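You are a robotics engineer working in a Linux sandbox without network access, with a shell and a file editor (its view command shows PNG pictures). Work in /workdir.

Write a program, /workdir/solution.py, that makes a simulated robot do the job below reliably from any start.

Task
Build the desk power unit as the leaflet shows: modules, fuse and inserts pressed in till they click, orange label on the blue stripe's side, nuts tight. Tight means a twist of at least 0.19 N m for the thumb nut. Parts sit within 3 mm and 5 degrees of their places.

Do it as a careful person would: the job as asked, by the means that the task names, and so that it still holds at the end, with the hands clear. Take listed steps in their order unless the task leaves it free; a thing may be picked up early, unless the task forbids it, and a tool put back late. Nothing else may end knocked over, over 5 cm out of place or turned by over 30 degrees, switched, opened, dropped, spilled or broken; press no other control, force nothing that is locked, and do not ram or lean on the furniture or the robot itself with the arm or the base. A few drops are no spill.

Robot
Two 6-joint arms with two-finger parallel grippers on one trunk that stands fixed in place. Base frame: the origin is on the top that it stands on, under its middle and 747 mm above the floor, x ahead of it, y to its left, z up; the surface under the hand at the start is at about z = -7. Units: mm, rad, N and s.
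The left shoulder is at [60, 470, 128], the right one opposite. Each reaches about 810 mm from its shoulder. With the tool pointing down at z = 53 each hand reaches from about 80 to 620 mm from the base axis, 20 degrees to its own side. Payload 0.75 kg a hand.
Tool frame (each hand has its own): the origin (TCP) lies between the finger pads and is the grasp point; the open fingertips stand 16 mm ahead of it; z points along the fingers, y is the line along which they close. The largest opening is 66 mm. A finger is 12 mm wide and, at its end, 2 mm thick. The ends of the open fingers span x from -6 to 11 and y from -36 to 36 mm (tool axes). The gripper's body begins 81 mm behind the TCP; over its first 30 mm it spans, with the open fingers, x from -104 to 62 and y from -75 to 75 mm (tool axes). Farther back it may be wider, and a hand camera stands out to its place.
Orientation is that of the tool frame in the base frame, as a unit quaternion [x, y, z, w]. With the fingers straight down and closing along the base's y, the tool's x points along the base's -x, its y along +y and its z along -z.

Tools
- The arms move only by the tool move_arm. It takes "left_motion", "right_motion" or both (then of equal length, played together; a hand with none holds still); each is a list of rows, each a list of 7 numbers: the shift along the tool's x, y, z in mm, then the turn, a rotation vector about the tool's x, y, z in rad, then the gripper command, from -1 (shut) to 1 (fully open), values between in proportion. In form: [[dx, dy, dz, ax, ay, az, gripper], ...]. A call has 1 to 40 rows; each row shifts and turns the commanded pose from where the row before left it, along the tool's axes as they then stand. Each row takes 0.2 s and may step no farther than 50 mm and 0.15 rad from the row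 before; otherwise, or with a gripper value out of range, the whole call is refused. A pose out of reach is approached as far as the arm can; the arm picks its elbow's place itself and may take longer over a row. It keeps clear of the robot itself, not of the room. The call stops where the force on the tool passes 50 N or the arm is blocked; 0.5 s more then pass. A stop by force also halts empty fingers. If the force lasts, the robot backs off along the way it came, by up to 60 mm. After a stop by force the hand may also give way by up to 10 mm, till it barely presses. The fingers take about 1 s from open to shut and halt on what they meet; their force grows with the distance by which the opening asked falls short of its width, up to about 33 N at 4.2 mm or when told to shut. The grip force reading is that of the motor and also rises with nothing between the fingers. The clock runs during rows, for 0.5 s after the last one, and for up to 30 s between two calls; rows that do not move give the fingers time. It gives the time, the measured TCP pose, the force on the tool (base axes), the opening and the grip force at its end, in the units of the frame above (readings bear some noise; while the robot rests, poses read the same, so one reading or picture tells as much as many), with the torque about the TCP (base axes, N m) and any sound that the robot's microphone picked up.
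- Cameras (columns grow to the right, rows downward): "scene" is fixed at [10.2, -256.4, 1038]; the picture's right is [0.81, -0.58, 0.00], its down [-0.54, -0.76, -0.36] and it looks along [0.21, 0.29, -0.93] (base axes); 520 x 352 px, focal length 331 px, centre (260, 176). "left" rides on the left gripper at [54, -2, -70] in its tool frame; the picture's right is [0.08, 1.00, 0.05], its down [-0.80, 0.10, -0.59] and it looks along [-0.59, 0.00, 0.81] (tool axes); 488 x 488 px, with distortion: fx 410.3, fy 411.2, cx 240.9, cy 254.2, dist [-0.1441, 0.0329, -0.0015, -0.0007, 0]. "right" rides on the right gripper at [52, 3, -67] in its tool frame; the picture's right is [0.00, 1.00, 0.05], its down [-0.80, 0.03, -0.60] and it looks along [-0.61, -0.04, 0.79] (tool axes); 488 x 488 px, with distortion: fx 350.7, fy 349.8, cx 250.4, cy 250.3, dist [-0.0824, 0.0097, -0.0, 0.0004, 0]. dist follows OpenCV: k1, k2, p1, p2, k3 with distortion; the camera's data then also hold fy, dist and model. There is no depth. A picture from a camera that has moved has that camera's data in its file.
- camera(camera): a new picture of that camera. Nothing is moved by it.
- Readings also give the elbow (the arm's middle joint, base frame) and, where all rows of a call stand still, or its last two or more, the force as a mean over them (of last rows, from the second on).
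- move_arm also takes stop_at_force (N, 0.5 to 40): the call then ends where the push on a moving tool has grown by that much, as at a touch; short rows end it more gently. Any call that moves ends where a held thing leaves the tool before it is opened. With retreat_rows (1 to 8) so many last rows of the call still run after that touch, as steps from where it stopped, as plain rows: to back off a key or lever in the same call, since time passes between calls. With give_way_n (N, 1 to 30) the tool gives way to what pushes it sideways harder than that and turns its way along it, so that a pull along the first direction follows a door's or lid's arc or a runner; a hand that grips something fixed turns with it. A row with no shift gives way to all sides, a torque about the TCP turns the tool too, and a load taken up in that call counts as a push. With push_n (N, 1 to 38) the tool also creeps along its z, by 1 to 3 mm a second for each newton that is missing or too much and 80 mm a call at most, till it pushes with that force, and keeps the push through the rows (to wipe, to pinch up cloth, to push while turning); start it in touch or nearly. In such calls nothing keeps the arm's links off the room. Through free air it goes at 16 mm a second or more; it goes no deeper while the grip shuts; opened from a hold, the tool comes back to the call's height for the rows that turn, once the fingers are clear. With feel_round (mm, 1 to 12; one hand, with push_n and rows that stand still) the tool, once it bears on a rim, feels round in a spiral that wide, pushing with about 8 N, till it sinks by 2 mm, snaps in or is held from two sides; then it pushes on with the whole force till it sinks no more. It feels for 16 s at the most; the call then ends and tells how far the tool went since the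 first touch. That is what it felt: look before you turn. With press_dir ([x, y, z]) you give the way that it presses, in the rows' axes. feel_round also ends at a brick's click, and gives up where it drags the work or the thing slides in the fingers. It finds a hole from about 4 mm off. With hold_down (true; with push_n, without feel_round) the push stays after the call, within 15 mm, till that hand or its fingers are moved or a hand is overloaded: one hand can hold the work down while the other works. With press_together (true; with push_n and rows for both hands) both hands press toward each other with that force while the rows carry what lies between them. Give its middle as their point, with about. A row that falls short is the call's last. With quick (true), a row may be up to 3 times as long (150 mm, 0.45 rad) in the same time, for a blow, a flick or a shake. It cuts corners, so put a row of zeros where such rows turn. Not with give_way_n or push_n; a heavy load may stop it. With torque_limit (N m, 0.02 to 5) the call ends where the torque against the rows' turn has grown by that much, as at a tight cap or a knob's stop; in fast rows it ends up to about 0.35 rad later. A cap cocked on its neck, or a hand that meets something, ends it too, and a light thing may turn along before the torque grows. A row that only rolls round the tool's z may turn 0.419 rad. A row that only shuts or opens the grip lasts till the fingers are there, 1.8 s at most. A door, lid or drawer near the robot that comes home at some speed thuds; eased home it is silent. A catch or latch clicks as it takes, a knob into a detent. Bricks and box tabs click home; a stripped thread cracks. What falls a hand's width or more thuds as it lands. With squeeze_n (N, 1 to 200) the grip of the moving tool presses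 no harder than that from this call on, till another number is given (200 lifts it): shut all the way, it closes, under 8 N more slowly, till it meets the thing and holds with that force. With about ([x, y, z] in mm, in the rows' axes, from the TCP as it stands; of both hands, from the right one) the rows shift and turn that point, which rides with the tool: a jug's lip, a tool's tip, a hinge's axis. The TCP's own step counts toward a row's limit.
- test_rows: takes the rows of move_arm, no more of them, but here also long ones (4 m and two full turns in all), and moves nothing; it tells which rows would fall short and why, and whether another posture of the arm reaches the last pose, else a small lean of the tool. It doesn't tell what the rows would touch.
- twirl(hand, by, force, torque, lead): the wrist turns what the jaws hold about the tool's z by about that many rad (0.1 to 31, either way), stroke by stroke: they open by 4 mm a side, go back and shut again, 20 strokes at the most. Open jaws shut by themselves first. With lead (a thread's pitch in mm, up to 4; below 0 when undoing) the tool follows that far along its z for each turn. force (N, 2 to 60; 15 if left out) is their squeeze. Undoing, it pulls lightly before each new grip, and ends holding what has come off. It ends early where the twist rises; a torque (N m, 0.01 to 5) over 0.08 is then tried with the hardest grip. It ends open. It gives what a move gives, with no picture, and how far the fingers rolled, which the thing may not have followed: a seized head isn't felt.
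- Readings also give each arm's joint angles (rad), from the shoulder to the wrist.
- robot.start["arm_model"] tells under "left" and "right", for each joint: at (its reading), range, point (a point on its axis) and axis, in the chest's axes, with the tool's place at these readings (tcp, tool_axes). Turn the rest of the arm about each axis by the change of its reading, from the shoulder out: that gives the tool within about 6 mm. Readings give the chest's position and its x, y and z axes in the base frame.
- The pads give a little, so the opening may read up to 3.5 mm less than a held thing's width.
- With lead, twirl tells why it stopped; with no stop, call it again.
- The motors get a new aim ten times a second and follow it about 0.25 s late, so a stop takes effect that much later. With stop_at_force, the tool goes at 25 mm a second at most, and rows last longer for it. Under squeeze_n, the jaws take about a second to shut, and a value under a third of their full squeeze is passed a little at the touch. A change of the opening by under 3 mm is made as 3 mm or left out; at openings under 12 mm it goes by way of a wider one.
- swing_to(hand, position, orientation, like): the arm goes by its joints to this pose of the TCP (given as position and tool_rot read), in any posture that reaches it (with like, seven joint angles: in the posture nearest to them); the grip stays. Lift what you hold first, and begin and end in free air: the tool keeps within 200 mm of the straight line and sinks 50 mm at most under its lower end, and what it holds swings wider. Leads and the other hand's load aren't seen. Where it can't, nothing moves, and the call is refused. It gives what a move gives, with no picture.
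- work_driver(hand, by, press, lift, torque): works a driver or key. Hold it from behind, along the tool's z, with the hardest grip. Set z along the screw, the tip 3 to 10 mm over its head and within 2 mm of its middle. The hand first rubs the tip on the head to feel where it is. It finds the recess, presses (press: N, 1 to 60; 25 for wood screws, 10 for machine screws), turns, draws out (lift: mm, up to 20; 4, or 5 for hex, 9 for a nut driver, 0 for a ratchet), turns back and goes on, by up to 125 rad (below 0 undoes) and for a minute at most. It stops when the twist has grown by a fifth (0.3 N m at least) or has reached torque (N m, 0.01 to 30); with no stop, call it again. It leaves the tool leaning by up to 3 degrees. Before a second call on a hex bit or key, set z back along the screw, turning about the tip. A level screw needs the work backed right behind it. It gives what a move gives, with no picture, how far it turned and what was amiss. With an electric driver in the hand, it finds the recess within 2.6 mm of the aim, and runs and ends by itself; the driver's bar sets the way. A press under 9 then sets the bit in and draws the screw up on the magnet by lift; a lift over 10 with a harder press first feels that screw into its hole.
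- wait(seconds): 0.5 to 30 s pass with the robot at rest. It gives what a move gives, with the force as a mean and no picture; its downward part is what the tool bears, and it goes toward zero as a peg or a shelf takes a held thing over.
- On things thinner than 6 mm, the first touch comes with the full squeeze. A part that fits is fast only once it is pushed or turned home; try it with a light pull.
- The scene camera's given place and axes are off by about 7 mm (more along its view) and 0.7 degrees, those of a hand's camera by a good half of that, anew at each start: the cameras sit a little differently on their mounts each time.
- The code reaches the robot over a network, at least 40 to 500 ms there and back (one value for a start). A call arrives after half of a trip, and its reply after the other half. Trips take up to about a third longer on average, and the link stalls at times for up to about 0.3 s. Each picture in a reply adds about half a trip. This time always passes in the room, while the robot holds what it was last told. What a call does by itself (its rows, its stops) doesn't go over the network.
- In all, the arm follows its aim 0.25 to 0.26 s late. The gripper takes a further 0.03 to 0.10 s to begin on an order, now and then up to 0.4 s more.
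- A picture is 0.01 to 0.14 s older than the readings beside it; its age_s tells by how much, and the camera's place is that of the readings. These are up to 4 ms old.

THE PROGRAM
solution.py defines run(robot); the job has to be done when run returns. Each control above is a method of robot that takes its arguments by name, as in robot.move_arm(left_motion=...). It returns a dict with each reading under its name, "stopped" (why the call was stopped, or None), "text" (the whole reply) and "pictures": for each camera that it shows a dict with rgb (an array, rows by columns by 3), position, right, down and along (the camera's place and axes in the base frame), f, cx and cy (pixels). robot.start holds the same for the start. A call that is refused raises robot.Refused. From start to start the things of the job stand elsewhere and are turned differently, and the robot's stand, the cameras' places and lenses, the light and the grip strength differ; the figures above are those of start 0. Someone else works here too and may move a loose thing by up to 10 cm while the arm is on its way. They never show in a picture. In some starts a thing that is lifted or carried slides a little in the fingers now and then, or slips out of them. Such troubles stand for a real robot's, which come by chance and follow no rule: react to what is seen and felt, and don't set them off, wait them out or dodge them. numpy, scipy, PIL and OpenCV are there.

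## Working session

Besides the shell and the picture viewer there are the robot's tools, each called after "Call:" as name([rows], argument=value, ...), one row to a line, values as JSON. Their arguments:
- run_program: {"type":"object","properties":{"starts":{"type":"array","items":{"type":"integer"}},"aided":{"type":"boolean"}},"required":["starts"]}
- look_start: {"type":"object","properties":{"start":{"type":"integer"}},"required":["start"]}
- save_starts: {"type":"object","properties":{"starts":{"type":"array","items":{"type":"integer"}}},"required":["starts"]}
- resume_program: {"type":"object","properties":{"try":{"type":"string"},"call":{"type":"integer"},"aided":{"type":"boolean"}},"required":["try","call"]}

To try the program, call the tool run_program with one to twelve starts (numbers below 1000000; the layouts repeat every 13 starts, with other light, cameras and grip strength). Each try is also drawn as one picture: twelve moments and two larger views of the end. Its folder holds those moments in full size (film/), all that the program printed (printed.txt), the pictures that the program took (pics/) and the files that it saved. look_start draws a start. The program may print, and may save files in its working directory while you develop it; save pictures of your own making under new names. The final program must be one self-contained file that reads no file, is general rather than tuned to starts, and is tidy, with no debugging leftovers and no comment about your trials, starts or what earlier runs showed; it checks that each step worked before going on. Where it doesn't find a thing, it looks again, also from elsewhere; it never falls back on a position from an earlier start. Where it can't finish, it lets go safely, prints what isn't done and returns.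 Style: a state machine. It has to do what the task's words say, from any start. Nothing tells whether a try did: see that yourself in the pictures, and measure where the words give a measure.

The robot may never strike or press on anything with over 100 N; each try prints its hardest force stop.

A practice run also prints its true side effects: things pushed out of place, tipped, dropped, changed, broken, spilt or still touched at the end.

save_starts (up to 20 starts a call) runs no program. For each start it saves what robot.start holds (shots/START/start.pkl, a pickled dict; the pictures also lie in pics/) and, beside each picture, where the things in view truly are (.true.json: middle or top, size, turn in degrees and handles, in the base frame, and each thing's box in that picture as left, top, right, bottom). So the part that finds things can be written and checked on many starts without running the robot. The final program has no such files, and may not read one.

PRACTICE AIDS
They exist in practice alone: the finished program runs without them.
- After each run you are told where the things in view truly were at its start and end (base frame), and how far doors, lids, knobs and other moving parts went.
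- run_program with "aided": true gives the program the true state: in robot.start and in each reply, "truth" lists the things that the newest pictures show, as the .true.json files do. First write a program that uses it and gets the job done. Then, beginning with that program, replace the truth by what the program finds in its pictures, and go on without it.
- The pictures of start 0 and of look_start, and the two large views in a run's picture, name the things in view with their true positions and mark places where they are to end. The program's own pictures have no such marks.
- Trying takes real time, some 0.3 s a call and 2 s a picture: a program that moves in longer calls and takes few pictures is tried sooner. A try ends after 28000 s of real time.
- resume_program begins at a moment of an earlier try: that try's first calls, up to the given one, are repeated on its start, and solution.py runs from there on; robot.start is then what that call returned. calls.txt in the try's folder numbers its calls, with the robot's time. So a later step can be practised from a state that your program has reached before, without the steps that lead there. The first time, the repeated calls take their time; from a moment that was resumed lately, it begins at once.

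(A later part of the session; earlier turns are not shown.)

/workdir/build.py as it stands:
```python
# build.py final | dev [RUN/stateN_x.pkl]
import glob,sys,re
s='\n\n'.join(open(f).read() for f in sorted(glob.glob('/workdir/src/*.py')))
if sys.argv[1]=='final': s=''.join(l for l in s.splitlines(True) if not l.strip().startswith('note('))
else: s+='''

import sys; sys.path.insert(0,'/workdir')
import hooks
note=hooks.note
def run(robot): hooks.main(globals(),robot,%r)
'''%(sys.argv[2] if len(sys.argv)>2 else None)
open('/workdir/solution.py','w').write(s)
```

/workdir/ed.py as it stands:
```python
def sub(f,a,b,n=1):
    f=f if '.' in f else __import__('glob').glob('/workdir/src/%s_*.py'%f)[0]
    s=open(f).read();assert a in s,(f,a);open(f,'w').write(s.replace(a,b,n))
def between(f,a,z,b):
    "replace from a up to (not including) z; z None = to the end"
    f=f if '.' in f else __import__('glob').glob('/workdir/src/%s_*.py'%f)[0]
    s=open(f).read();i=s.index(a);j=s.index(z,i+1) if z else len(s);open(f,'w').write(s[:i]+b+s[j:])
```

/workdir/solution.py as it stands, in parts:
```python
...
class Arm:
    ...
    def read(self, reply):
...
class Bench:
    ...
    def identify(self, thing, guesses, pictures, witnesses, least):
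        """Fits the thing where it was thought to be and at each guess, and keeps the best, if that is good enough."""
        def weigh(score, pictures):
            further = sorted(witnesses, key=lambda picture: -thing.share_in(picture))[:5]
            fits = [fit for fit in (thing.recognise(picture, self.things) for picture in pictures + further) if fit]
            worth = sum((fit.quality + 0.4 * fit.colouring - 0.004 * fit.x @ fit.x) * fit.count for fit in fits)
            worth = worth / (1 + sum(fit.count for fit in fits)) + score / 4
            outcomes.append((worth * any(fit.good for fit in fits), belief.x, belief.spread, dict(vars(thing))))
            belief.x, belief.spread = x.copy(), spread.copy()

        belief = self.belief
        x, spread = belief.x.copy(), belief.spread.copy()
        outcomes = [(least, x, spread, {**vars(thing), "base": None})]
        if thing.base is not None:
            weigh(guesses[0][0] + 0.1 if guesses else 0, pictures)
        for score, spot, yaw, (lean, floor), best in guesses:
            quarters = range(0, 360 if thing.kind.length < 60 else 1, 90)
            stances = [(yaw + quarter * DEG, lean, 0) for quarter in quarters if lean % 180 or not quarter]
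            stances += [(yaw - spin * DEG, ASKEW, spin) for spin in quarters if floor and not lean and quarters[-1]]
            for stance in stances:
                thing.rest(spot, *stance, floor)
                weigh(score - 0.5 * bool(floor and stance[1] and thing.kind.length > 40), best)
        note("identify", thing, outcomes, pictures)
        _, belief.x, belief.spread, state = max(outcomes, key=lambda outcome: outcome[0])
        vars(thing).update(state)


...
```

```bash
cd /workdir && python - <<'EOF'
from ed import *
sub('g','for score, spot, yaw, (lean, floor), best in guesses','for score, spot, yaw, lean, floor, best in guesses')
EOF
python t4.py 027_start1002 92-95 235-243 & python t_find.py 19; wait; python build.py final; python - <<'EOF'
import ast,builtins
t=ast.parse(open('/workdir/solution.py').read())
defs={n.id for n in ast.walk(t) if isinstance(n,ast.Name) and isinstance(n.ctx,ast.Store)}|{n.name for n in ast.walk(t) if isinstance(n,(ast.FunctionDef,ast.ClassDef,ast.ExceptHandler))}|{n.arg for n in ast.walk(t) if isinstance(n,ast.arg)}|{(n.asname or n.name) for n in ast.walk(t) if isinstance(n,ast.alias)}
loads={n.id for n in ast.walk(t) if isinstance(n,ast.Name) and isinstance(n.ctx,ast.Load)}
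print('undefined',loads-defs-set(dir(builtins)))
print('unused',{n.id for n in ast.walk(t) if isinstance(n,ast.Name) and isinstance(n.ctx,ast.Store)}-loads)
EOF
cp -r src old/src_v6
```

```text
   | 1.27@119,52,0 y32 {84/0:7.9 84/90:5.5 84/180:7.4 84/270:5.1} | 1.17@119,52,0 y-147 (84, 0) | 0.80@119,52,0 y122 (84, 90) | 0.75
92-95 3s [([118.0, 51.0, 18.0], 30.0, 85)] 85.09547939447104
   | 1.20@199,169,0 y128 {180/0:9.6 180/90:12.9 180/180:9.2 180/270:12.9} | 0.93@279,107,0 y-112 (180, 0) | 0.88@372,-145,12 y82 (28, 270) | 0.88@-29,347,0 y-85 (84, 0)
235-243 13s [([194.0, 166.0, 17.0], 46.0, 175)] 178.60365598514187
19 11+16s sz-0.004 covF135 socT131/114 leaL139/58 parH136 swiM137 datM137 chaM140 socM138 socM136 fusM116 netI118 netI99 fusC121(d5 y-15 s0) thuN122 thuN102/96
undefined set()
unused {'SIZE', '_', 'TABLE'}
```

Call:
run_program(starts=[104,105,106,107])

```text
start 104: the program ran to its end; ended at 1647 s after 822 calls; force stops 0; side effects: none; picture: runs/028_start104/film.png
truly, at the start (base frame, mm): socket trough middle [366.0, -21.0, 25.0], turned -91.0 degrees; cover frame middle [276.0, -41.0, -1.0], turned -90.0 degrees; switch module middle [433.0, 171.0, 16.0], turned -51.0 degrees; fuse module middle [340.0, 400.0, 15.0], turned 49.0 degrees; socket module middle [239.0, 330.0, 15.0], turned 171.0 degrees; socket module middle [141.0, -7.0, 15.0], turned 27.0 degrees; data module middle [155.0, 222.0, 15.0], turned -85.0 degrees; charger module middle [95.0, -87.0, 15.0], turned -168.0 degrees; fuse carrier middle [443.0, -106.0, 2.0], turned -71.0 degrees; network insert middle [251.0, -279.0, 2.0], turned 4.0 degrees; network insert middle [453.0, -344.0, 2.0], turned -122.0 degrees; thumb nut middle [532.0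, 267.0, 0.0], turned -74.0 degrees; thumb nut middle [73.0, -252.0, 0.0], turned -60.0 degrees; parts holder middle [412.0, -261.0, 1.0], turned -124.0 degrees; leaflet middle [616.0, 27.0, 121.0], turned -90.0 degrees
truly, at the end (base frame, mm): socket trough middle [358.0, -22.0, 25.0], turned -93.0 degrees; cover frame middle [357.0, -25.0, 39.0], turned 87.0 degrees; switch module middle [364.0, 87.0, 26.0], turned -93.0 degrees; fuse module middle [362.0, 41.0, 24.0], turned 87.0 degrees; socket module middle [356.0, -49.0, 24.0], turned -93.0 degrees; socket module middle [359.0, -4.0, 24.0], turned -93.0 degrees; data module middle [353.0, -94.0, 24.0], turned -93.0 degrees; charger module middle [351.0, -139.0, 24.0], turned 87.0 degrees; fuse carrier middle [362.0, 41.0, 42.0], turned -15.0 degrees; network insert middle [357.0, -83.0, 43.0], turned -93.0 degrees; network insert middle [356.0, -105.0, 43.0], turned -93.0 degrees; thumb nut middle [367.0, 127.0, 51.0], turned 80.0 degrees; thumb nut middle [348.0, -179.0, 51.0], turned 115.0 degrees; parts holder middle [412.0, -261.0, 1.0], turned -124.0 degrees; two-way radio middle [599.0, 486.0, 79.0], turned -41.0 degrees
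Setback: the fuse carrier has shifted in the fingers.

start 105: the program ran to its end; ended at 1752 s after 916 calls; force stops 1, the hardest at 61 N; side effects: none; picture: runs/028_start105/film.png
truly, at the start (base frame, mm): socket trough middle [427.0, 7.0, 28.0], turned -99.0 degrees; cover frame middle [216.0, 0.0, 1.0], turned -119.0 degrees; switch module middle [465.0, -270.0, 19.0], turned 165.0 degrees; fuse module middle [441.0, 230.0, 17.0], turned -78.0 degrees; socket module middle [267.0, -435.0, 17.0], turned -131.0 degrees; socket module middle [300.0, 440.0, 17.0], turned -33.0 degrees; data module middle [343.0, 343.0, 17.0], turned 153.0 degrees; charger module middle [323.0, 272.0, 17.0], turned -155.0 degrees; fuse carrier middle [76.0, 247.0, 4.0], turned 6.0 degrees; network insert middle [177.0, -227.0, 4.0], turned -117.0 degrees; network insert middle [187.0, -353.0, 4.0], turned -103.0 degrees; thumb nut middle [148.0, -331.0, 2.0], turned -19.0 degrees; thumb nut middle [585.0, -292.0, 2.0], turned -132.0 degrees; parts holder middle [387.0, -292.0, 3.0], turned -88.0 degrees; leaflet middle [596.0, -23.0, 118.0], turned -97.0 degrees
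truly, at the end (base frame, mm): socket trough middle [423.0, 5.0, 28.0], turned -100.0 degrees; cover frame middle [423.0, 0.0, 42.0], turned -100.0 degrees; switch module middle [444.0, 118.0, 29.0], turned -100.0 degrees; fuse module middle [435.0, 71.0, 28.0], turned 80.0 degrees; socket module middle [418.0, -23.0, 28.0], turned 80.0 degrees; socket module middle [427.0, 24.0, 28.0], turned 80.0 degrees; data module middle [410.0, -70.0, 28.0], turned -100.0 degrees; charger module middle [401.0, -117.0, 28.0], turned -100.0 degrees; fuse carrier middle [435.0, 71.0, 46.0], turned 81.0 degrees; network insert middle [415.0, -60.0, 47.0], turned -101.0 degrees; network insert middle [411.0, -82.0, 47.0], turned -100.0 degrees; thumb nut middle [394.0, -159.0, 56.0], turned -154.0 degrees; thumb nut middle [451.0, 160.0, 56.0], turned -35.0 degrees; parts holder middle [387.0, -292.0, 3.0], turned -88.0 degrees
Setback: the right hand did not get where it was sent.
Setback: the right hand did not get where it was sent.

start 106: the program ran to its end; ended at 1636 s after 835 calls; force stops 0; side effects: none; picture: runs/028_start106/film.png
truly, at the start (base frame, mm): socket trough middle [371.0, -12.0, 32.0], turned -98.0 degrees; cover frame middle [266.0, -129.0, 4.0], turned -96.0 degrees; switch module middle [351.0, 347.0, 22.0], turned 29.0 degrees; fuse module middle [342.0, -515.0, 20.0], turned 67.0 degrees; socket module middle [310.0, 258.0, 20.0], turned -93.0 degrees; socket module middle [464.0, 58.0, 20.0], turned 133.0 degrees; data module middle [121.0, 108.0, 20.0], turned 161.0 degrees; charger module middle [579.0, -255.0, 20.0], turned -129.0 degrees; fuse carrier middle [473.0, -65.0, 7.0], turned 92.0 degrees; network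 insert middle [187.0, 22.0, 7.0], turned 0.0 degrees; network insert middle [163.0, -212.0, 7.0], turned -138.0 degrees; thumb nut middle [245.0, 387.0, 5.0], turned 100.0 degrees; thumb nut middle [505.0, -197.0, 5.0], turned 169.0 degrees; parts holder middle [366.0, -372.0, 6.0], turned -146.0 degrees; number zero tile middle [377.0, 849.0, 38.0], turned -95.0 degrees; number one tile middle [446.0, 880.0, 38.0], turned -95.0 degrees
truly, at the end (base frame, mm): socket trough middle [367.0, -6.0, 32.0], turned -102.0 degrees; cover frame middle [367.0, -10.0, 46.0], turned 79.0 degrees; switch module middle [391.0, 109.0, 33.0], turned -102.0 degrees; fuse module middle [381.0, 61.0, 31.0], turned -102.0 degrees; socket module middle [361.0, -34.0, 31.0], turned 78.0 degrees; socket module middle [371.0, 13.0, 31.0], turned 78.0 degrees; data module middle [352.0, -82.0, 31.0], turned -101.0 degrees; charger module middle [342.0, -129.0, 31.0], turned 78.0 degrees; fuse carrier middle [381.0, 61.0, 50.0], turned -178.0 degrees; network insert middle [357.0, -71.0, 51.0], turned -101.0 degrees; network insert middle [353.0, -93.0, 51.0], turned -102.0 degrees; thumb nut middle [400.0, 151.0, 60.0], turned 109.0 degrees; thumb nut middle [333.0, -172.0, 60.0], turned -108.0 degrees; parts holder middle [366.0, -372.0, 6.0], turned -146.0 degrees

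start 107: the program ran to its end; ended at 1774 s after 856 calls; force stops 0; side effects: none; picture: runs/028_start107/film.png
truly, at the start (base frame, mm): socket trough middle [361.0, -25.0, 27.0], turned -105.0 degrees; cover frame middle [156.0, 6.0, 0.0], turned -107.0 degrees; switch module middle [354.0, 237.0, 17.0], turned 137.0 degrees; fuse module middle [516.0, 251.0, 16.0], turned -67.0 degrees; socket module middle [172.0, -244.0, 16.0], turned 78.0 degrees; socket module middle [253.0, -332.0, 16.0], turned -50.0 degrees; data module middle [424.0, 302.0, 16.0], turned 67.0 degrees; charger module middle [419.0, 399.0, 16.0], turned 28.0 degrees; fuse carrier middle [421.0, -193.0, 3.0], turned 149.0 degrees; network insert middle [203.0, 219.0, 2.0], turned -45.0 degrees; network insert middle [371.0, -252.0, 2.0], turned 122.0 degrees; thumb nut middle [442.0, 0.0, 1.0], turned 119.0 degrees; thumb nut middle [199.0, -412.0, 1.0], turned -56.0 degrees; leaflet middle [589.0, -17.0, 126.0], turned -95.0 degrees; parts holder middle [342.0, -378.0, 16.0], turned -110.0 degrees
truly, at the end (base frame, mm): socket trough middle [357.0, -29.0, 27.0], turned -107.0 degrees; cover frame middle [355.0, -34.0, 40.0], turned -107.0 degrees; switch module middle [389.0, 78.0, 28.0], turned -107.0 degrees; fuse module middle [376.0, 34.0, 26.0], turned -107.0 degrees; socket module middle [363.0, -11.0, 26.0], turned -107.0 degrees; socket module middle [349.0, -55.0, 26.0], turned -107.0 degrees; data module middle [336.0, -100.0, 26.0], turned -107.0 degrees; charger module middle [322.0, -144.0, 26.0], turned 73.0 degrees; fuse carrier middle [376.0, 34.0, 44.0], turned -155.0 degrees; network insert middle [336.0, -111.0, 45.0], turned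 -107.0 degrees; network insert middle [342.0, -90.0, 45.0], turned -107.0 degrees; thumb nut middle [401.0, 118.0, 53.0], turned -44.0 degrees; thumb nut middle [311.0, -184.0, 53.0], turned -107.0 degrees; parts holder middle [342.0, -378.0, 16.0], turned -110.0 degrees; two-way radio middle [641.0, 436.0, 22.0], turned 52.0 degrees
```

View /workdir/runs/028_start105/film.png

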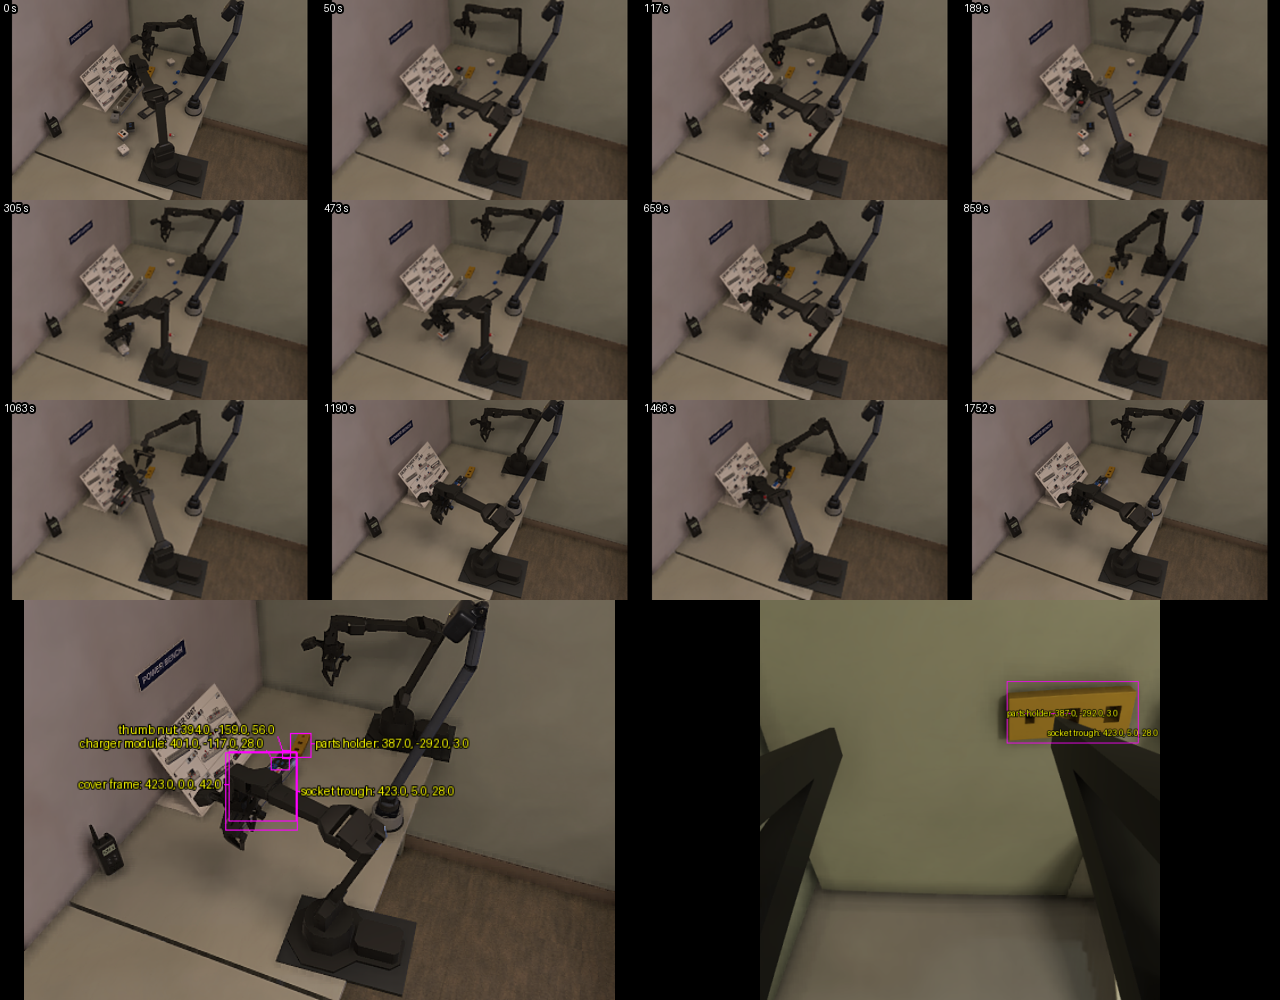

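```bash
cd /workdir; cp solution.py old/final_v6.py; ls runs/028_start105 runs/028_start105/film; ls runs/028_start105/pics | head -5; cat runs/028_start105/printed.txt; head -5 runs/028_start105/calls.txt; grep -n -i "stop" runs/028_start105/calls.txt | head -20
```

```text
runs/028_start105:
calls.txt
film
film.png
pics
printed.txt
solution.py

runs/028_start105/film:
00_0s.png
01_50s.png
02_117s.png
03_189s.png
04_305s.png
05_473s.png
06_659s.png
07_859s.png
08_1063s.png
09_1190s.png
10_1466s.png
11_1752s.png
000_left.json
000_left.png
000_right.json
000_right.png
000_scene.json
Setback: the right hand did not get where it was sent.
Setback: the right hand did not get where it was sent.
1 3.0 s move_arm
2 6.7 s move_arm
3 6.8 s camera
4 9.7 s move_arm
5 9.8 s camera
```

```bash
cd /workdir && python build.py dev
```

```text
(no output)
```

Call:
run_program(starts=[105,108,109,110,111,112,113,114,115,116], aided=true)

```text
start 105: the program ran to its end; ended at 1697 s after 907 calls; force stops 0; side effects: none; picture: runs/029_start105/film.png
truly, at the start (base frame, mm): socket trough middle [427.0, 7.0, 28.0], turned -99.0 degrees; cover frame middle [216.0, 0.0, 1.0], turned -119.0 degrees; switch module middle [465.0, -270.0, 19.0], turned 165.0 degrees; fuse module middle [441.0, 230.0, 17.0], turned -78.0 degrees; socket module middle [267.0, -435.0, 17.0], turned -131.0 degrees; socket module middle [300.0, 440.0, 17.0], turned -33.0 degrees; data module middle [343.0, 343.0, 17.0], turned 153.0 degrees; charger module middle [323.0, 272.0, 17.0], turned -155.0 degrees; fuse carrier middle [76.0, 247.0, 4.0], turned 6.0 degrees; network insert middle [177.0, -227.0, 4.0], turned -117.0 degrees; network insert middle [187.0,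 -353.0, 4.0], turned -103.0 degrees; thumb nut middle [148.0, -331.0, 2.0], turned -19.0 degrees; thumb nut middle [585.0, -292.0, 2.0], turned -132.0 degrees; parts holder middle [387.0, -292.0, 3.0], turned -88.0 degrees; leaflet middle [596.0, -23.0, 118.0], turned -97.0 degrees
truly, at the end (base frame, mm): socket trough middle [421.0, 6.0, 28.0], turned -100.0 degrees; cover frame middle [421.0, 0.0, 42.0], turned -100.0 degrees; switch module middle [441.0, 119.0, 29.0], turned -100.0 degrees; fuse module middle [433.0, 72.0, 28.0], turned -100.0 degrees; socket module middle [417.0, -23.0, 28.0], turned 80.0 degrees; socket module middle [425.0, 25.0, 28.0], turned 80.0 degrees; data module middle [408.0, -70.0, 28.0], turned -100.0 degrees; charger module middle [400.0, -117.0, 28.0], turned -100.0 degrees; fuse carrier middle [433.0, 72.0, 46.0], turned 81.0 degrees; network insert middle [413.0, -59.0, 47.0], turned -100.0 degrees; network insert middle [410.0, -81.0, 47.0], turned -100.0 degrees; thumb nut middle [393.0, -159.0, 56.0], turned 2.0 degrees; thumb nut middle [448.0, 161.0, 56.0], turned 10.0 degrees; parts holder middle [387.0, -292.0, 3.0], turned -88.0 degrees

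start 108: the program ran to its end; ended at 1545 s after 831 calls; force stops 0; side effects: none; picture: runs/029_start108/film.png
truly, at the start (base frame, mm): socket trough middle [340.0, 14.0, 21.0], turned -92.0 degrees; cover frame middle [190.0, 61.0, -4.0], turned 88.0 degrees; switch module middle [236.0, -183.0, 13.0], turned -170.0 degrees; fuse module middle [413.0, 254.0, 11.0], turned 34.0 degrees; socket module middle [434.0, 337.0, 11.0], turned -147.0 degrees; socket module middle [184.0, -339.0, 11.0], turned -63.0 degrees; data module middle [104.0, 298.0, 11.0], turned -140.0 degrees; fuse carrier middle [483.0, -266.0, -2.0], turned 24.0 degrees; network insert middle [289.0, -404.0, -1.0], turned 131.0 degrees; network insert middle [297.0, -318.0, -1.0], turned -7.0 degrees; thumb nut middle [342.0, 486.0, -3.0], turned -161.0 degrees; thumb nut middle [353.0, -477.0, -3.0], turned -20.0 degrees; leaflet middle [542.0, 20.0, 116.0], turned -100.0 degrees; parts holder middle [386.0, -369.0, -2.0], turned -56.0 degrees
truly, at the end (base frame, mm): socket trough middle [327.0, 11.0, 21.0], turned -97.0 degrees; cover frame middle [326.0, 7.0, 34.0], turned -97.0 degrees; switch module middle [340.0, 114.0, 22.0], turned -97.0 degrees; fuse module middle [335.0, 71.0, 20.0], turned -97.0 degrees; socket module middle [329.0, 28.0, 20.0], turned -97.0 degrees; socket module middle [324.0, -15.0, 20.0], turned -97.0 degrees; data module middle [318.0, -58.0, 20.0], turned -97.0 degrees; charger module middle [313.0, -101.0, 20.0], turned 83.0 degrees; fuse carrier middle [335.0, 71.0, 37.0], turned -177.0 degrees; network insert middle [320.0, -68.0, 38.0], turned -98.0 degrees; network insert middle [322.0, -48.0, 38.0], turned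 -97.0 degrees; thumb nut middle [345.0, 152.0, 46.0], turned 29.0 degrees; thumb nut middle [308.0, -139.0, 46.0], turned -71.0 degrees; parts holder middle [386.0, -369.0, -2.0], turned -56.0 degrees; two-way radio middle [603.0, 549.0, 84.0], turned -105.0 degrees
Setback: the right hand did not get where it was sent.

start 109: the program ran to its end; ended at 1594 s after 858 calls; force stops 0; side effects: none; picture: runs/029_start109/film.png
truly, at the start (base frame, mm): socket trough middle [368.0, -6.0, 27.0], turned 91.0 degrees; cover frame middle [266.0, 139.0, 1.0], turned -89.0 degrees; switch module middle [506.0, 265.0, 18.0], turned 29.0 degrees; fuse module middle [66.0, -231.0, 16.0], turned -170.0 degrees; socket module middle [572.0, 319.0, 16.0], turned -79.0 degrees; socket module middle [250.0, -184.0, 16.0], turned 29.0 degrees; data module middle [161.0, 298.0, 16.0], turned -130.0 degrees; charger module middle [295.0, 513.0, 16.0], turned 131.0 degrees; fuse carrier middle [327.0, -262.0, 3.0], turned -18.0 degrees; network insert middle [478.0, -351.0, 3.0], turned 23.0 degrees; network insert middle [442.0, 157.0, 3.0], turned 133.0 degrees; thumb nut middle [450.0, -12.0, 2.0], turned -77.0 degrees; thumb nut middle [189.0, -223.0, 2.0], turned -162.0 degrees; leaflet middle [582.0, -16.0, 135.0], turned -91.0 degrees; parts holder middle [393.0, -342.0, 17.0], turned -83.0 degrees
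truly, at the end (base frame, mm): socket trough middle [359.0, -5.0, 27.0], turned 91.0 degrees; cover frame middle [359.0, -1.0, 40.0], turned -89.0 degrees; switch module middle [361.0, -115.0, 28.0], turned 91.0 degrees; fuse module middle [360.0, -69.0, 26.0], turned 91.0 degrees; socket module middle [358.0, 23.0, 26.0], turned -89.0 degrees; socket module middle [359.0, -23.0, 26.0], turned -89.0 degrees; data module middle [357.0, 69.0, 26.0], turned 91.0 degrees; charger module middle [356.0, 115.0, 26.0], turned -89.0 degrees; fuse carrier middle [360.0, -69.0, 44.0], turned -97.0 degrees; network insert middle [354.0, 79.0, 45.0], turned 91.0 degrees; network insert middle [354.0, 58.0, 45.0], turned 91.0 degrees; thumb nut middle [362.0, -156.0, 53.0], turned 106.0 degrees; thumb nut middle [355.0, 156.0, 53.0], turned 11.0 degrees; parts holder middle [393.0, -342.0, 17.0], turned -83.0 degrees; two-way radio middle [628.0, 525.0, 13.0], turned -22.0 degrees

start 110: the program ran to its end; ended at 1806 s after 951 calls; force stops 0; side effects: none; picture: runs/029_start110/film.png
truly, at the start (base frame, mm): socket trough middle [369.0, 24.0, 23.0], turned -82.0 degrees; cover frame middle [193.0, -66.0, -2.0], turned 134.0 degrees; switch module middle [209.0, -287.0, 14.0], turned -102.0 degrees; fuse module middle [432.0, 171.0, 12.0], turned 12.0 degrees; socket module middle [199.0, 159.0, 12.0], turned -7.0 degrees; socket module middle [214.0, -390.0, 12.0], turned 59.0 degrees; data module middle [337.0, 324.0, 12.0], turned 118.0 degrees; charger module middle [263.0, 358.0, 12.0], turned -9.0 degrees; fuse carrier middle [523.0, -286.0, -1.0], turned 76.0 degrees; network insert middle [643.0, -211.0, 0.0], turned 5.0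 degrees; network insert middle [333.0, -385.0, 0.0], turned -166.0 degrees; thumb nut middle [401.0, 449.0, -1.0], turned 67.0 degrees; thumb nut middle [317.0, -233.0, -1.0], turned 29.0 degrees; leaflet middle [601.0, 63.0, 134.0], turned -85.0 degrees; parts holder middle [443.0, -267.0, 0.0], turned -93.0 degrees
truly, at the end (base frame, mm): socket trough middle [368.0, 16.0, 23.0], turned -82.0 degrees; cover frame middle [369.0, 13.0, 36.0], turned -82.0 degrees; switch module middle [353.0, 121.0, 24.0], turned -82.0 degrees; fuse module middle [359.0, 77.0, 22.0], turned 98.0 degrees; socket module middle [365.0, 34.0, 22.0], turned -82.0 degrees; socket module middle [372.0, -10.0, 22.0], turned -82.0 degrees; data module middle [378.0, -53.0, 22.0], turned -82.0 degrees; charger module middle [384.0, -96.0, 22.0], turned 98.0 degrees; fuse carrier middle [359.0, 77.0, 39.0], turned 49.0 degrees; network insert middle [382.0, -63.0, 40.0], turned -82.0 degrees; network insert middle [379.0, -42.0, 40.0], turned -82.0 degrees; thumb nut middle [347.0, 159.0, 48.0], turned -74.0 degrees; thumb nut middle [390.0, -135.0, 48.0], turned 156.0 degrees; parts holder middle [443.0, -267.0, 0.0], turned -93.0 degrees; two-way radio middle [632.0, 497.0, 23.0], turned 83.0 degrees
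Setback: the right hand did not get where it was sent.
Setback: the right hand did not get where it was sent.
Setback: the right hand did not get where it was sent.
Setback: the fuse carrier has shifted in the fingers.
Setback: the fuse carrier does not show in its seat.

start 111: the program ran to its end; ended at 1668 s after 843 calls; force stops 0; side effects: none; picture: runs/029_start111/film.png
truly, at the start (base frame, mm): socket trough middle [354.0, -49.0, 26.0], turned -95.0 degrees; cover frame middle [265.0, -2.0, -1.0], turned -102.0 degrees; switch module middle [546.0, 375.0, 16.0], turned 59.0 degrees; fuse module middle [456.0, 213.0, 15.0], turned 2.0 degrees; socket module middle [185.0, 151.0, 15.0], turned -50.0 degrees; socket module middle [301.0, 367.0, 15.0], turned 138.0 degrees; data module middle [112.0, -220.0, 15.0], turned -100.0 degrees; charger module middle [241.0, -345.0, 15.0], turned 75.0 degrees; fuse carrier middle [454.0, -120.0, 1.0], turned -153.0 degrees; network insert middle [401.0, -209.0, 1.0], turned -119.0 degrees; network insert middle [173.0, -47.0, 1.0], turned 95.0 degrees; thumb nut middle [485.0, 270.0, 0.0], turned -8.0 degrees; thumb nut middle [413.0, -286.0, 0.0], turned -13.0 degrees; parts holder middle [351.0, -373.0, 1.0], turned -116.0 degrees; leaflet middle [616.0, 52.0, 136.0], turned -96.0 degrees
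truly, at the end (base frame, mm): socket trough middle [341.0, -53.0, 26.0], turned -95.0 degrees; cover frame middle [341.0, -58.0, 39.0], turned 85.0 degrees; switch module middle [350.0, 58.0, 27.0], turned -95.0 degrees; fuse module middle [346.0, 12.0, 25.0], turned -95.0 degrees; socket module middle [342.0, -35.0, 25.0], turned 85.0 degrees; socket module middle [338.0, -81.0, 25.0], turned -95.0 degrees; data module middle [334.0, -128.0, 25.0], turned -95.0 degrees; charger module middle [331.0, -174.0, 25.0], turned 85.0 degrees; fuse carrier middle [346.0, 12.0, 43.0], turned 69.0 degrees; network insert middle [338.0, -117.0, 44.0], turned -95.0 degrees; network insert middle [337.0, -139.0, 44.0], turned -94.0 degrees; thumb nut middle [354.0, 100.0, 53.0], turned -49.0 degrees; thumb nut middle [327.0, -216.0, 53.0], turned -97.0 degrees; parts holder middle [351.0, -373.0, 1.0], turned -116.0 degrees; two-way radio middle [626.0, 414.0, 21.0], turned 109.0 degrees

start 112: the program ran to its end; ended at 1442 s after 810 calls; force stops 0; side effects: none; picture: runs/029_start112/film.png
truly, at the start (base frame, mm): socket trough middle [319.0, 35.0, 21.0], turned 90.0 degrees; cover frame middle [165.0, 48.0, -4.0], turned 88.0 degrees; switch module middle [167.0, 276.0, 12.0], turned 100.0 degrees; fuse module middle [395.0, 349.0, 11.0], turned 141.0 degrees; socket module middle [179.0, -182.0, 11.0], turned -166.0 degrees; socket module middle [452.0, 279.0, 11.0], turned 72.0 degrees; data module middle [433.0, 174.0, 11.0], turned -33.0 degrees; charger module middle [254.0, -220.0, 11.0], turned -7.0 degrees; fuse carrier middle [384.0, -152.0, -2.0], turned -124.0 degrees; network insert middle [407.0, -102.0, -2.0],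 turned -87.0 degrees; network insert middle [458.0, -292.0, -2.0], turned 17.0 degrees; thumb nut middle [302.0, 319.0, -3.0], turned 59.0 degrees; thumb nut middle [130.0, -319.0, -3.0], turned -131.0 degrees; leaflet middle [582.0, -33.0, 131.0], turned -93.0 degrees; parts holder middle [378.0, -350.0, -2.0], turned -88.0 degrees
truly, at the end (base frame, mm): socket trough middle [310.0, 34.0, 21.0], turned 89.0 degrees; cover frame middle [311.0, 39.0, 34.0], turned 89.0 degrees; switch module middle [308.0, -70.0, 22.0], turned 89.0 degrees; fuse module middle [309.0, -27.0, 20.0], turned -91.0 degrees; socket module middle [310.0, 17.0, 20.0], turned 89.0 degrees; socket module middle [311.0, 61.0, 20.0], turned -91.0 degrees; data module middle [312.0, 104.0, 20.0], turned 89.0 degrees; charger module middle [313.0, 148.0, 20.0], turned -91.0 degrees; fuse carrier middle [309.0, -27.0, 37.0], turned -71.0 degrees; network insert middle [309.0, 94.0, 38.0], turned 90.0 degrees; network insert middle [309.0, 115.0, 38.0], turned 89.0 degrees; thumb nut middle [313.0, 187.0, 46.0], turned -121.0 degrees; thumb nut middle [308.0, -109.0, 46.0], turned 70.0 degrees; parts holder middle [378.0, -350.0, -2.0], turned -88.0 degrees; two-way radio middle [672.0, 411.0, 20.0], turned 93.0 degrees

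start 113: the program ran to its end; ended at 1850 s after 872 calls; force stops 0; side effects: none; picture: runs/029_start113/film.png
truly, at the start (base frame, mm): socket trough middle [368.0, -6.0, 29.0], turned -94.0 degrees; cover frame middle [192.0, 7.0, 1.0], turned 87.0 degrees; switch module middle [275.0, 287.0, 20.0], turned 89.0 degrees; fuse module middle [425.0, 298.0, 18.0], turned 84.0 degrees; socket module middle [435.0, 378.0, 18.0], turned -157.0 degrees; socket module middle [445.0, -189.0, 18.0], turned 162.0 degrees; data module middle [494.0, -283.0, 18.0], turned 177.0 degrees; charger module middle [316.0, 413.0, 18.0], turned 114.0 degrees; fuse carrier middle [463.0, -26.0, 4.0], turned -49.0 degrees; network insert middle [160.0, -337.0, 4.0], turned -35.0 degrees; network insert middle [428.0, -261.0, 4.0], turned 151.0 degrees; thumb nut middle [521.0, 292.0, 2.0], turned -61.0 degrees; thumb nut middle [270.0, -339.0, 2.0], turned 93.0 degrees; parts holder middle [407.0, -350.0, 3.0], turned -72.0 degrees; leaflet middle [618.0, -14.0, 138.0], turned -92.0 degrees
truly, at the end (base frame, mm): socket trough middle [349.0, -7.0, 29.0], turned -94.0 degrees; cover frame middle [349.0, -11.0, 44.0], turned -94.0 degrees; switch module middle [357.0, 111.0, 30.0], turned -94.0 degrees; fuse module middle [354.0, 62.0, 28.0], turned -94.0 degrees; socket module middle [348.0, -36.0, 28.0], turned -94.0 degrees; socket module middle [351.0, 13.0, 28.0], turned -94.0 degrees; data module middle [344.0, -84.0, 28.0], turned -94.0 degrees; charger module middle [341.0, -133.0, 28.0], turned 86.0 degrees; fuse carrier middle [354.0, 62.0, 48.0], turned 48.0 degrees; network insert middle [347.0, -96.0, 48.0], turned -93.0 degrees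; network insert middle [348.0, -73.0, 48.0], turned -94.0 degrees; thumb nut middle [360.0, 154.0, 57.0], turned 160.0 degrees; thumb nut middle [339.0, -177.0, 57.0], turned 94.0 degrees; parts holder middle [407.0, -350.0, 3.0], turned -72.0 degrees
Setback: the right hand did not get where it was sent.
Setback: the right hand did not get where it was sent.
Setback: the right hand did not get where it was sent.

start 114: the program ran to its end; ended at 1327 s after 769 calls; force stops 0; side effects: none; picture: runs/029_start114/film.png
truly, at the start (base frame, mm): socket trough middle [350.0, 30.0, 23.0], turned -93.0 degrees; cover frame middle [247.0, 4.0, -4.0], turned -97.0 degrees; switch module middle [496.0, 365.0, 13.0], turned -151.0 degrees; fuse module middle [461.0, 25.0, 12.0], turned 61.0 degrees; socket module middle [152.0, -254.0, 12.0], turned -34.0 degrees; socket module middle [461.0, 285.0, 12.0], turned -170.0 degrees; data module middle [292.0, -262.0, 12.0], turned 144.0 degrees; fuse carrier middle [366.0, -199.0, -1.0], turned -154.0 degrees; network insert middle [322.0, -212.0, -1.0], turned -9.0 degrees; network insert middle [88.0, -65.0, -1.0], turned 62.0 degrees; thumb nut middle [429.0, 367.0, -3.0], turned -120.0 degrees; thumb nut middle [533.0, -250.0, -3.0], turned -12.0 degrees; parts holder middle [394.0, -342.0, -2.0], turned -94.0 degrees; leaflet middle [629.0, 13.0, 116.0], turned -95.0 degrees
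truly, at the end (base frame, mm): socket trough middle [342.0, 27.0, 23.0], turned -94.0 degrees; cover frame middle [342.0, 22.0, 36.0], turned 86.0 degrees; switch module middle [350.0, 137.0, 23.0], turned -94.0 degrees; fuse module middle [347.0, 91.0, 22.0], turned -94.0 degrees; socket module middle [340.0, 0.0, 22.0], turned 86.0 degrees; socket module middle [344.0, 46.0, 22.0], turned 86.0 degrees; data module middle [337.0, -46.0, 22.0], turned -94.0 degrees; charger module middle [334.0, -91.0, 22.0], turned -94.0 degrees; fuse carrier middle [347.0, 91.0, 40.0], turned -170.0 degrees; network insert middle [341.0, -35.0, 40.0], turned -94.0 degrees; network insert middle [340.0, -56.0, 40.0], turned -94.0 degrees; thumb nut middle [353.0, 178.0, 49.0], turned -89.0 degrees; thumb nut middle [331.0, -132.0, 49.0], turned -60.0 degrees; parts holder middle [394.0, -342.0, -2.0], turned -94.0 degrees

start 115: the program ran to its end; ended at 1926 s after 944 calls; force stops 2, the hardest at 50 N; side effects: none; picture: runs/029_start115/film.png
truly, at the start (base frame, mm): socket trough middle [367.0, -63.0, 32.0], turned -96.0 degrees; cover frame middle [183.0, -51.0, 4.0], turned -88.0 degrees; switch module middle [219.0, -389.0, 22.0], turned 9.0 degrees; fuse module middle [252.0, 192.0, 20.0], turned -175.0 degrees; socket module middle [354.0, 300.0, 20.0], turned 121.0 degrees; socket module middle [283.0, 15.0, 20.0], turned 35.0 degrees; data module middle [554.0, 227.0, 20.0], turned 118.0 degrees; charger module middle [202.0, -527.0, 20.0], turned 85.0 degrees; fuse carrier middle [269.0, -312.0, 6.0], turned 23.0 degrees; network insert middle [431.0, -357.0, 6.0], turned -17.0 degrees; network insert middle [421.0, -169.0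, 6.0], turned 55.0 degrees; thumb nut middle [460.0, 5.0, 5.0], turned 77.0 degrees; thumb nut middle [448.0, -275.0, 5.0], turned 52.0 degrees; parts holder middle [337.0, -421.0, 6.0], turned -74.0 degrees; leaflet middle [615.0, -91.0, 140.0], turned -93.0 degrees
truly, at the end (base frame, mm): socket trough middle [355.0, -63.0, 32.0], turned -98.0 degrees; cover frame middle [355.0, -67.0, 46.0], turned -98.0 degrees; switch module middle [371.0, 54.0, 33.0], turned -98.0 degrees; fuse module middle [364.0, 5.0, 31.0], turned -98.0 degrees; socket module middle [351.0, -92.0, 31.0], turned -98.0 degrees; socket module middle [358.0, -43.0, 31.0], turned -98.0 degrees; data module middle [345.0, -140.0, 31.0], turned -98.0 degrees; charger module middle [338.0, -189.0, 31.0], turned 82.0 degrees; fuse carrier middle [364.0, 5.0, 50.0], turned -52.0 degrees; network insert middle [346.0, -152.0, 51.0], turned -98.0 degrees; network insert middle [349.0, -130.0, 51.0], turned -98.0 degrees; thumb nut middle [377.0, 97.0, 60.0], turned -108.0 degrees; thumb nut middle [332.0, -232.0, 60.0], turned -39.0 degrees; parts holder middle [337.0, -421.0, 6.0], turned -74.0 degrees; two-way radio middle [646.0, 404.0, 87.0], turned -23.0 degrees
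Setback: the right hand did not get where it was sent.
Setback: the fuse carrier does not go home.

start 116: the program ran to its end; ended at 1812 s after 818 calls; force stops 0; side effects: none; picture: runs/029_start116/film.png
truly, at the start (base frame, mm): socket trough middle [331.0, 52.0, 24.0], turned -90.0 degrees; cover frame middle [240.0, 53.0, -3.0], turned -88.0 degrees; switch module middle [302.0, -254.0, 15.0], turned 162.0 degrees; fuse module middle [487.0, 444.0, 13.0], turned -162.0 degrees; socket module middle [134.0, -93.0, 13.0], turned -133.0 degrees; socket module middle [470.0, 353.0, 13.0], turned 80.0 degrees; data module middle [290.0, 359.0, 13.0], turned -62.0 degrees; charger module middle [354.0, 488.0, 13.0], turned -119.0 degrees; fuse carrier middle [471.0, -329.0, -1.0], turned -178.0 degrees; network insert middle [417.0, 17.0, -1.0], turned -30.0 degrees; network insert middle [465.0, -377.0, -1.0], turned 105.0 degrees; thumb nut middle [141.0, 119.0, -2.0], turned -35.0 degrees; leaflet middle [563.0, -41.0, 128.0], turned -85.0 degrees; parts holder middle [398.0, -295.0, -1.0], turned -106.0 degrees; two-way radio middle [625.0, 522.0, 8.0], turned -28.0 degrees
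truly, at the end (base frame, mm): socket trough middle [327.0, 51.0, 24.0], turned -89.0 degrees; cover frame middle [328.0, 47.0, 38.0], turned -89.0 degrees; switch module middle [325.0, 166.0, 25.0], turned -89.0 degrees; fuse module middle [326.0, 118.0, 23.0], turned 91.0 degrees; socket module middle [327.0, 70.0, 23.0], turned 91.0 degrees; socket module middle [327.0, 23.0, 23.0], turned -89.0 degrees; data module middle [328.0, -25.0, 23.0], turned -89.0 degrees; charger module middle [329.0, -72.0, 23.0], turned 91.0 degrees; fuse carrier middle [326.0, 118.0, 42.0], turned -163.0 degrees; network insert middle [331.0, -13.0, 43.0], turned -89.0 degrees; network insert middle [331.0, -36.0, 43.0], turned -89.0 degrees; thumb nut middle [325.0, 208.0, 52.0], turned 97.0 degrees; thumb nut middle [330.0, -115.0, 52.0], turned 15.0 degrees; parts holder middle [398.0, -295.0, -1.0], turned -106.0 degrees; two-way radio middle [625.0, 522.0, 8.0], turned -28.0 degrees
```

```bash
cd /workdir; python s.py 029; grep -B3 "TROUBLE the right hand" runs/029*/out.txt | cut -c1-220
```

```text
##### 029_start105
fusem@107 t225 l-0/2.0 BAD#112fus l-0/2.0 BAD#115fus HUN l0/2.0 d28 f1 c1 PRE snap c0 q0.51
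thumn@612 t1141 r0/5.0 REL l0/2.0 d12 d11 i7 c6 TIG c1 q0.53
thumn@757 t1417 r30/4.9 d12 d13 f6 c5 TIG c0 q0.50
END left 0 cpu 159
##### 029_start108
fusem@91 t192 l-0/2.0 BAD#96fus l-0/2.0 l-0/2.0 d26 i1 c1 PRE snap c0 q0.43
sockm@178 t334 r30/6.1 [185   ["right hand out of reach, approached as far as the arm can: r]
    !!the right hand did not get where it was sent r30/7.9 REL r0/2.0 d23 i0 c0 PRE snap c-1 q0.62
END left 0 cpu 135
##### 029_start109
datam@245 t444 l30/5.5 BAD#250dat l30/5.6 l15/3.0 d23 i3 c1 PRE snap c0 q0.65
thumn@572 t1042 r15/3.2 d11 i4 c6 TIG c1 q0.44
thumn@690 t1270 r0/5.0 REL l0/2.0 d13 d12 f13 d13 d12 f6 c6 TIG c0 q0.60
END left 0 cpu 138
##### 029_start110
netwi@359 t665 r-5/10.9 HUN r-30/34.4 r-26/29.6
    !!the right hand did not get where it was sent r10/32.6
    !!the right hand did not get where it was sent r-11/27.7
    !!the right hand did not get where it was sent r10/35.5 r30/19.9 REL r-40/7.8 d11 i6 c2 PRE snap c0 q0.50
fusec@485 t924 r-31/6.8 d19 f8 i10 [511  pop] f14 f37 snap d23 d22
    !!the fuse carrier has shifted in the fingers BAD#550fus BAD#552fus
    !!the fuse carrier does not show in its seat HUN l-1/12.9 REL l-46/8.6 d15 i8 i8 c5 PRE snap c1 q0.45
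covef@621 t1224 l-0/2.0 d27 f25 d25 f2 c0 q0.66
thumn@686 t1346 l0/2.0 d14 d9 i7 c7 TIG c1 q0.45
END left 0 cpu 189
##### 029_start111
sockm@186 t372 l15/3.5 BAD#191soc l15/3.4 BAD#194soc HUN l15/3.4 d24 i4 i2 c1 PRE snap c-0 q0.65
thumn@578 t1135 l0/2.0 d14 d14 f7 c6 TIG c1 q0.65
END left 0 cpu 128
##### 029_start112
datam@240 t424 l-0/2.2 d30 f28 d28 f16 i1 c2 PRE snap c0 q0.64
thumn@681 t1194 l0/2.0 d14 d14 f6 c6 TIG c0 q0.48
END left 0 cpu 135
##### 029_start113
switm@43 t75 l-0/2.0 d29 f28 d28 f1 c1 PRE snap c0 q0.57
netwi@405 t862 r-41/8.2 [412   ["right hand out of reach, approached as far as the arm can: r]
    !!the right hand did not get where it was sent r-40/12.2 [420   ["right hand out of reach, approached as far as the arm can: r]
    !!the right hand did not get where it was sent r-40/15.3 [428   ["right hand out of reach, approached as far as the arm can: r]
    !!the right hand did not get where it was sent r40/16.4 REL r-40/7.8 d17 f3 c1 PRE snap c-0 q0.66
thumn@726 t1547 r0/2.2 d12 d12 f6 c6 TIG c1 q0.62
END left 0 cpu 152
##### 029_start114
sockm@128 t224 l-0/2.0 BAD#133soc l-0/2.0 l-0/2.0 d22 i2 c1 PRE snap c-0 q0.64
END left 0 cpu 114
##### 029_start115
sockm@140 t290 r0/2.0 BAD#147soc r0/2.0 l15/2.7 d26 i6 i1 c1 PRE snap c-0 q0.70
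charm@320 t666 r15/13.2 [324   ["right hand out of reach, approached as far as the arm can: r]
    !!the right hand did not get where it was sent r0/14.2 REL r0/2.0 d27 f1 c2 PRE snap c0 q0.66
netwi@395 t812 r-15/21.0 REL r-40/8.9 d18 f18 d17 f6 c1 PRE snap c0 q0.67
fusec@521 t1064 r1/11.6 REL r-46/8.6 d18 f14 i13 f7 i7 c6 PRE c6 PRE [610  5 : the force on the tool passed its limit at 50 N ] c5 PRE [624  5 : the force on the tool passed its limit at 50 N ] c3
    !!the fuse carrier does not go home c1 PRE snap c-0 q0.51
END left 0 cpu 132
##### 029_start116
netwi@336 t718 l-10/14.3 REL r-40/7.9 d17 snap f1 c-0 q0.44
netwi@387 t846 r-41/8.0 BAD#392net r-40/7.8 r-6/10.9 REL r-40/7.8 d12 i2 c1 PRE snap c-0 q0.64
END left 0 cpu 134
runs/029_start108/out.txt-== pick socket module call 182 t343 cpu47
runs/029_start108/out.txt-   #184 socket mo q0.88 c1.00 x0.4 n152  
runs/029_start108/out.txt-   ! 185   ["right hand out of reach, approached as far as the arm can: row 2 (row 2: the arm would meet the robot's body; short by 4.0 mm and 0.0 rad)"]
runs/029_start108/out.txt:TROUBLE the right hand did not get where it was sent
--
runs/029_start110/out.txt-== pick network insert call 375 t701 cpu86
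runs/029_start110/out.txt-   #377 network i q0.64 c1.00 x0.7 n112 {85/0:15.6 85/90:7.6 85/180:12.2 85/270:7.8} 
runs/029_start110/out.txt-gap 18.7 24.009641188494957 [-0.3 -0.6  2.4 -0.  -0.  -0. ]
runs/029_start110/out.txt:TROUBLE the right hand did not get where it was sent
--
runs/029_start110/out.txt-   #395 network i q0.84 c1.00 x0.9 n56  
runs/029_start110/out.txt-== pick network insert call 395 t742 cpu91
runs/029_start110/out.txt-   #397 network i q0.77 c1.00 x1.1 n72 {85/0:11.6 85/90:8.3 85/180:11.2 85/270:8.3} 
runs/029_start110/out.txt:TROUBLE the right hand did not get where it was sent
--
runs/029_start110/out.txt-== pick network insert call 406 t770 cpu96
runs/029_start110/out.txt-   #408 network i q0.68 c1.00 x1.0 n112 {85/0:22.0 85/90:14.9 85/180:19.9 85/270:14.4} 
runs/029_start110/out.txt-gap 19.3 24.04737142422142 [-2.5  2.8 -6.4 -0.   0.  -0. ]
runs/029_start110/out.txt:TROUBLE the right hand did not get where it was sent
--
runs/029_start113/out.txt-== pick network insert call 408 t870 cpu71
runs/029_start113/out.txt-   #410 network i q0.75 c1.00 x0.9 n109 {85/0:12.8 85/90:5.4 85/180:8.6 85/270:6.3} 
runs/029_start113/out.txt-   ! 412   ["right hand out of reach, approached as far as the arm can: row 2 (row 2: the arm would meet the robot's body; short by 4.0 mm and 0.0 rad)"]
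runs/029_start113/out.txt:TROUBLE the right hand did not get where it was sent
--
runs/029_start113/out.txt-== pick network insert call 417 t894 cpu78
runs/029_start113/out.txt-   #419 network i q0.74 c1.00 x0.4 n104 {85/0:25.0 85/90:10.9 85/180:17.0 85/270:12.1} 
runs/029_start113/out.txt-   ! 420   ["right hand out of reach, approached as far as the arm can: row 3 (row 3: the arm would meet the robot's body; short by 4.0 mm and 0.0 rad)"]
runs/029_start113/out.txt:TROUBLE the right hand did not get where it was sent
--
runs/029_start113/out.txt-== pick network insert call 425 t916 cpu85
runs/029_start113/out.txt-   #427 network i q0.73 c1.00 x0.6 n104 {85/0:37.1 85/90:16.0 85/180:25.4 85/270:17.5} 
runs/029_start113/out.txt-   ! 428   ["right hand out of reach, approached as far as the arm can: row 3 (row 3: the arm would meet the robot's body; short by 4.0 mm and 0.0 rad)"]
runs/029_start113/out.txt:TROUBLE the right hand did not get where it was sent
--
runs/029_start115/out.txt-   #323 charger m q0.82 c0.86 x1.5 n112  
runs/029_start115/out.txt-== pick charger module call 323 t672 cpu56
runs/029_start115/out.txt-   ! 324   ["right hand out of reach, approached as far as the arm can: row 4 (row 4: the arm would meet the robot's body; short by 16.0 mm and 0.052 rad)"]
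runs/029_start115/out.txt:TROUBLE the right hand did not get where it was sent
```

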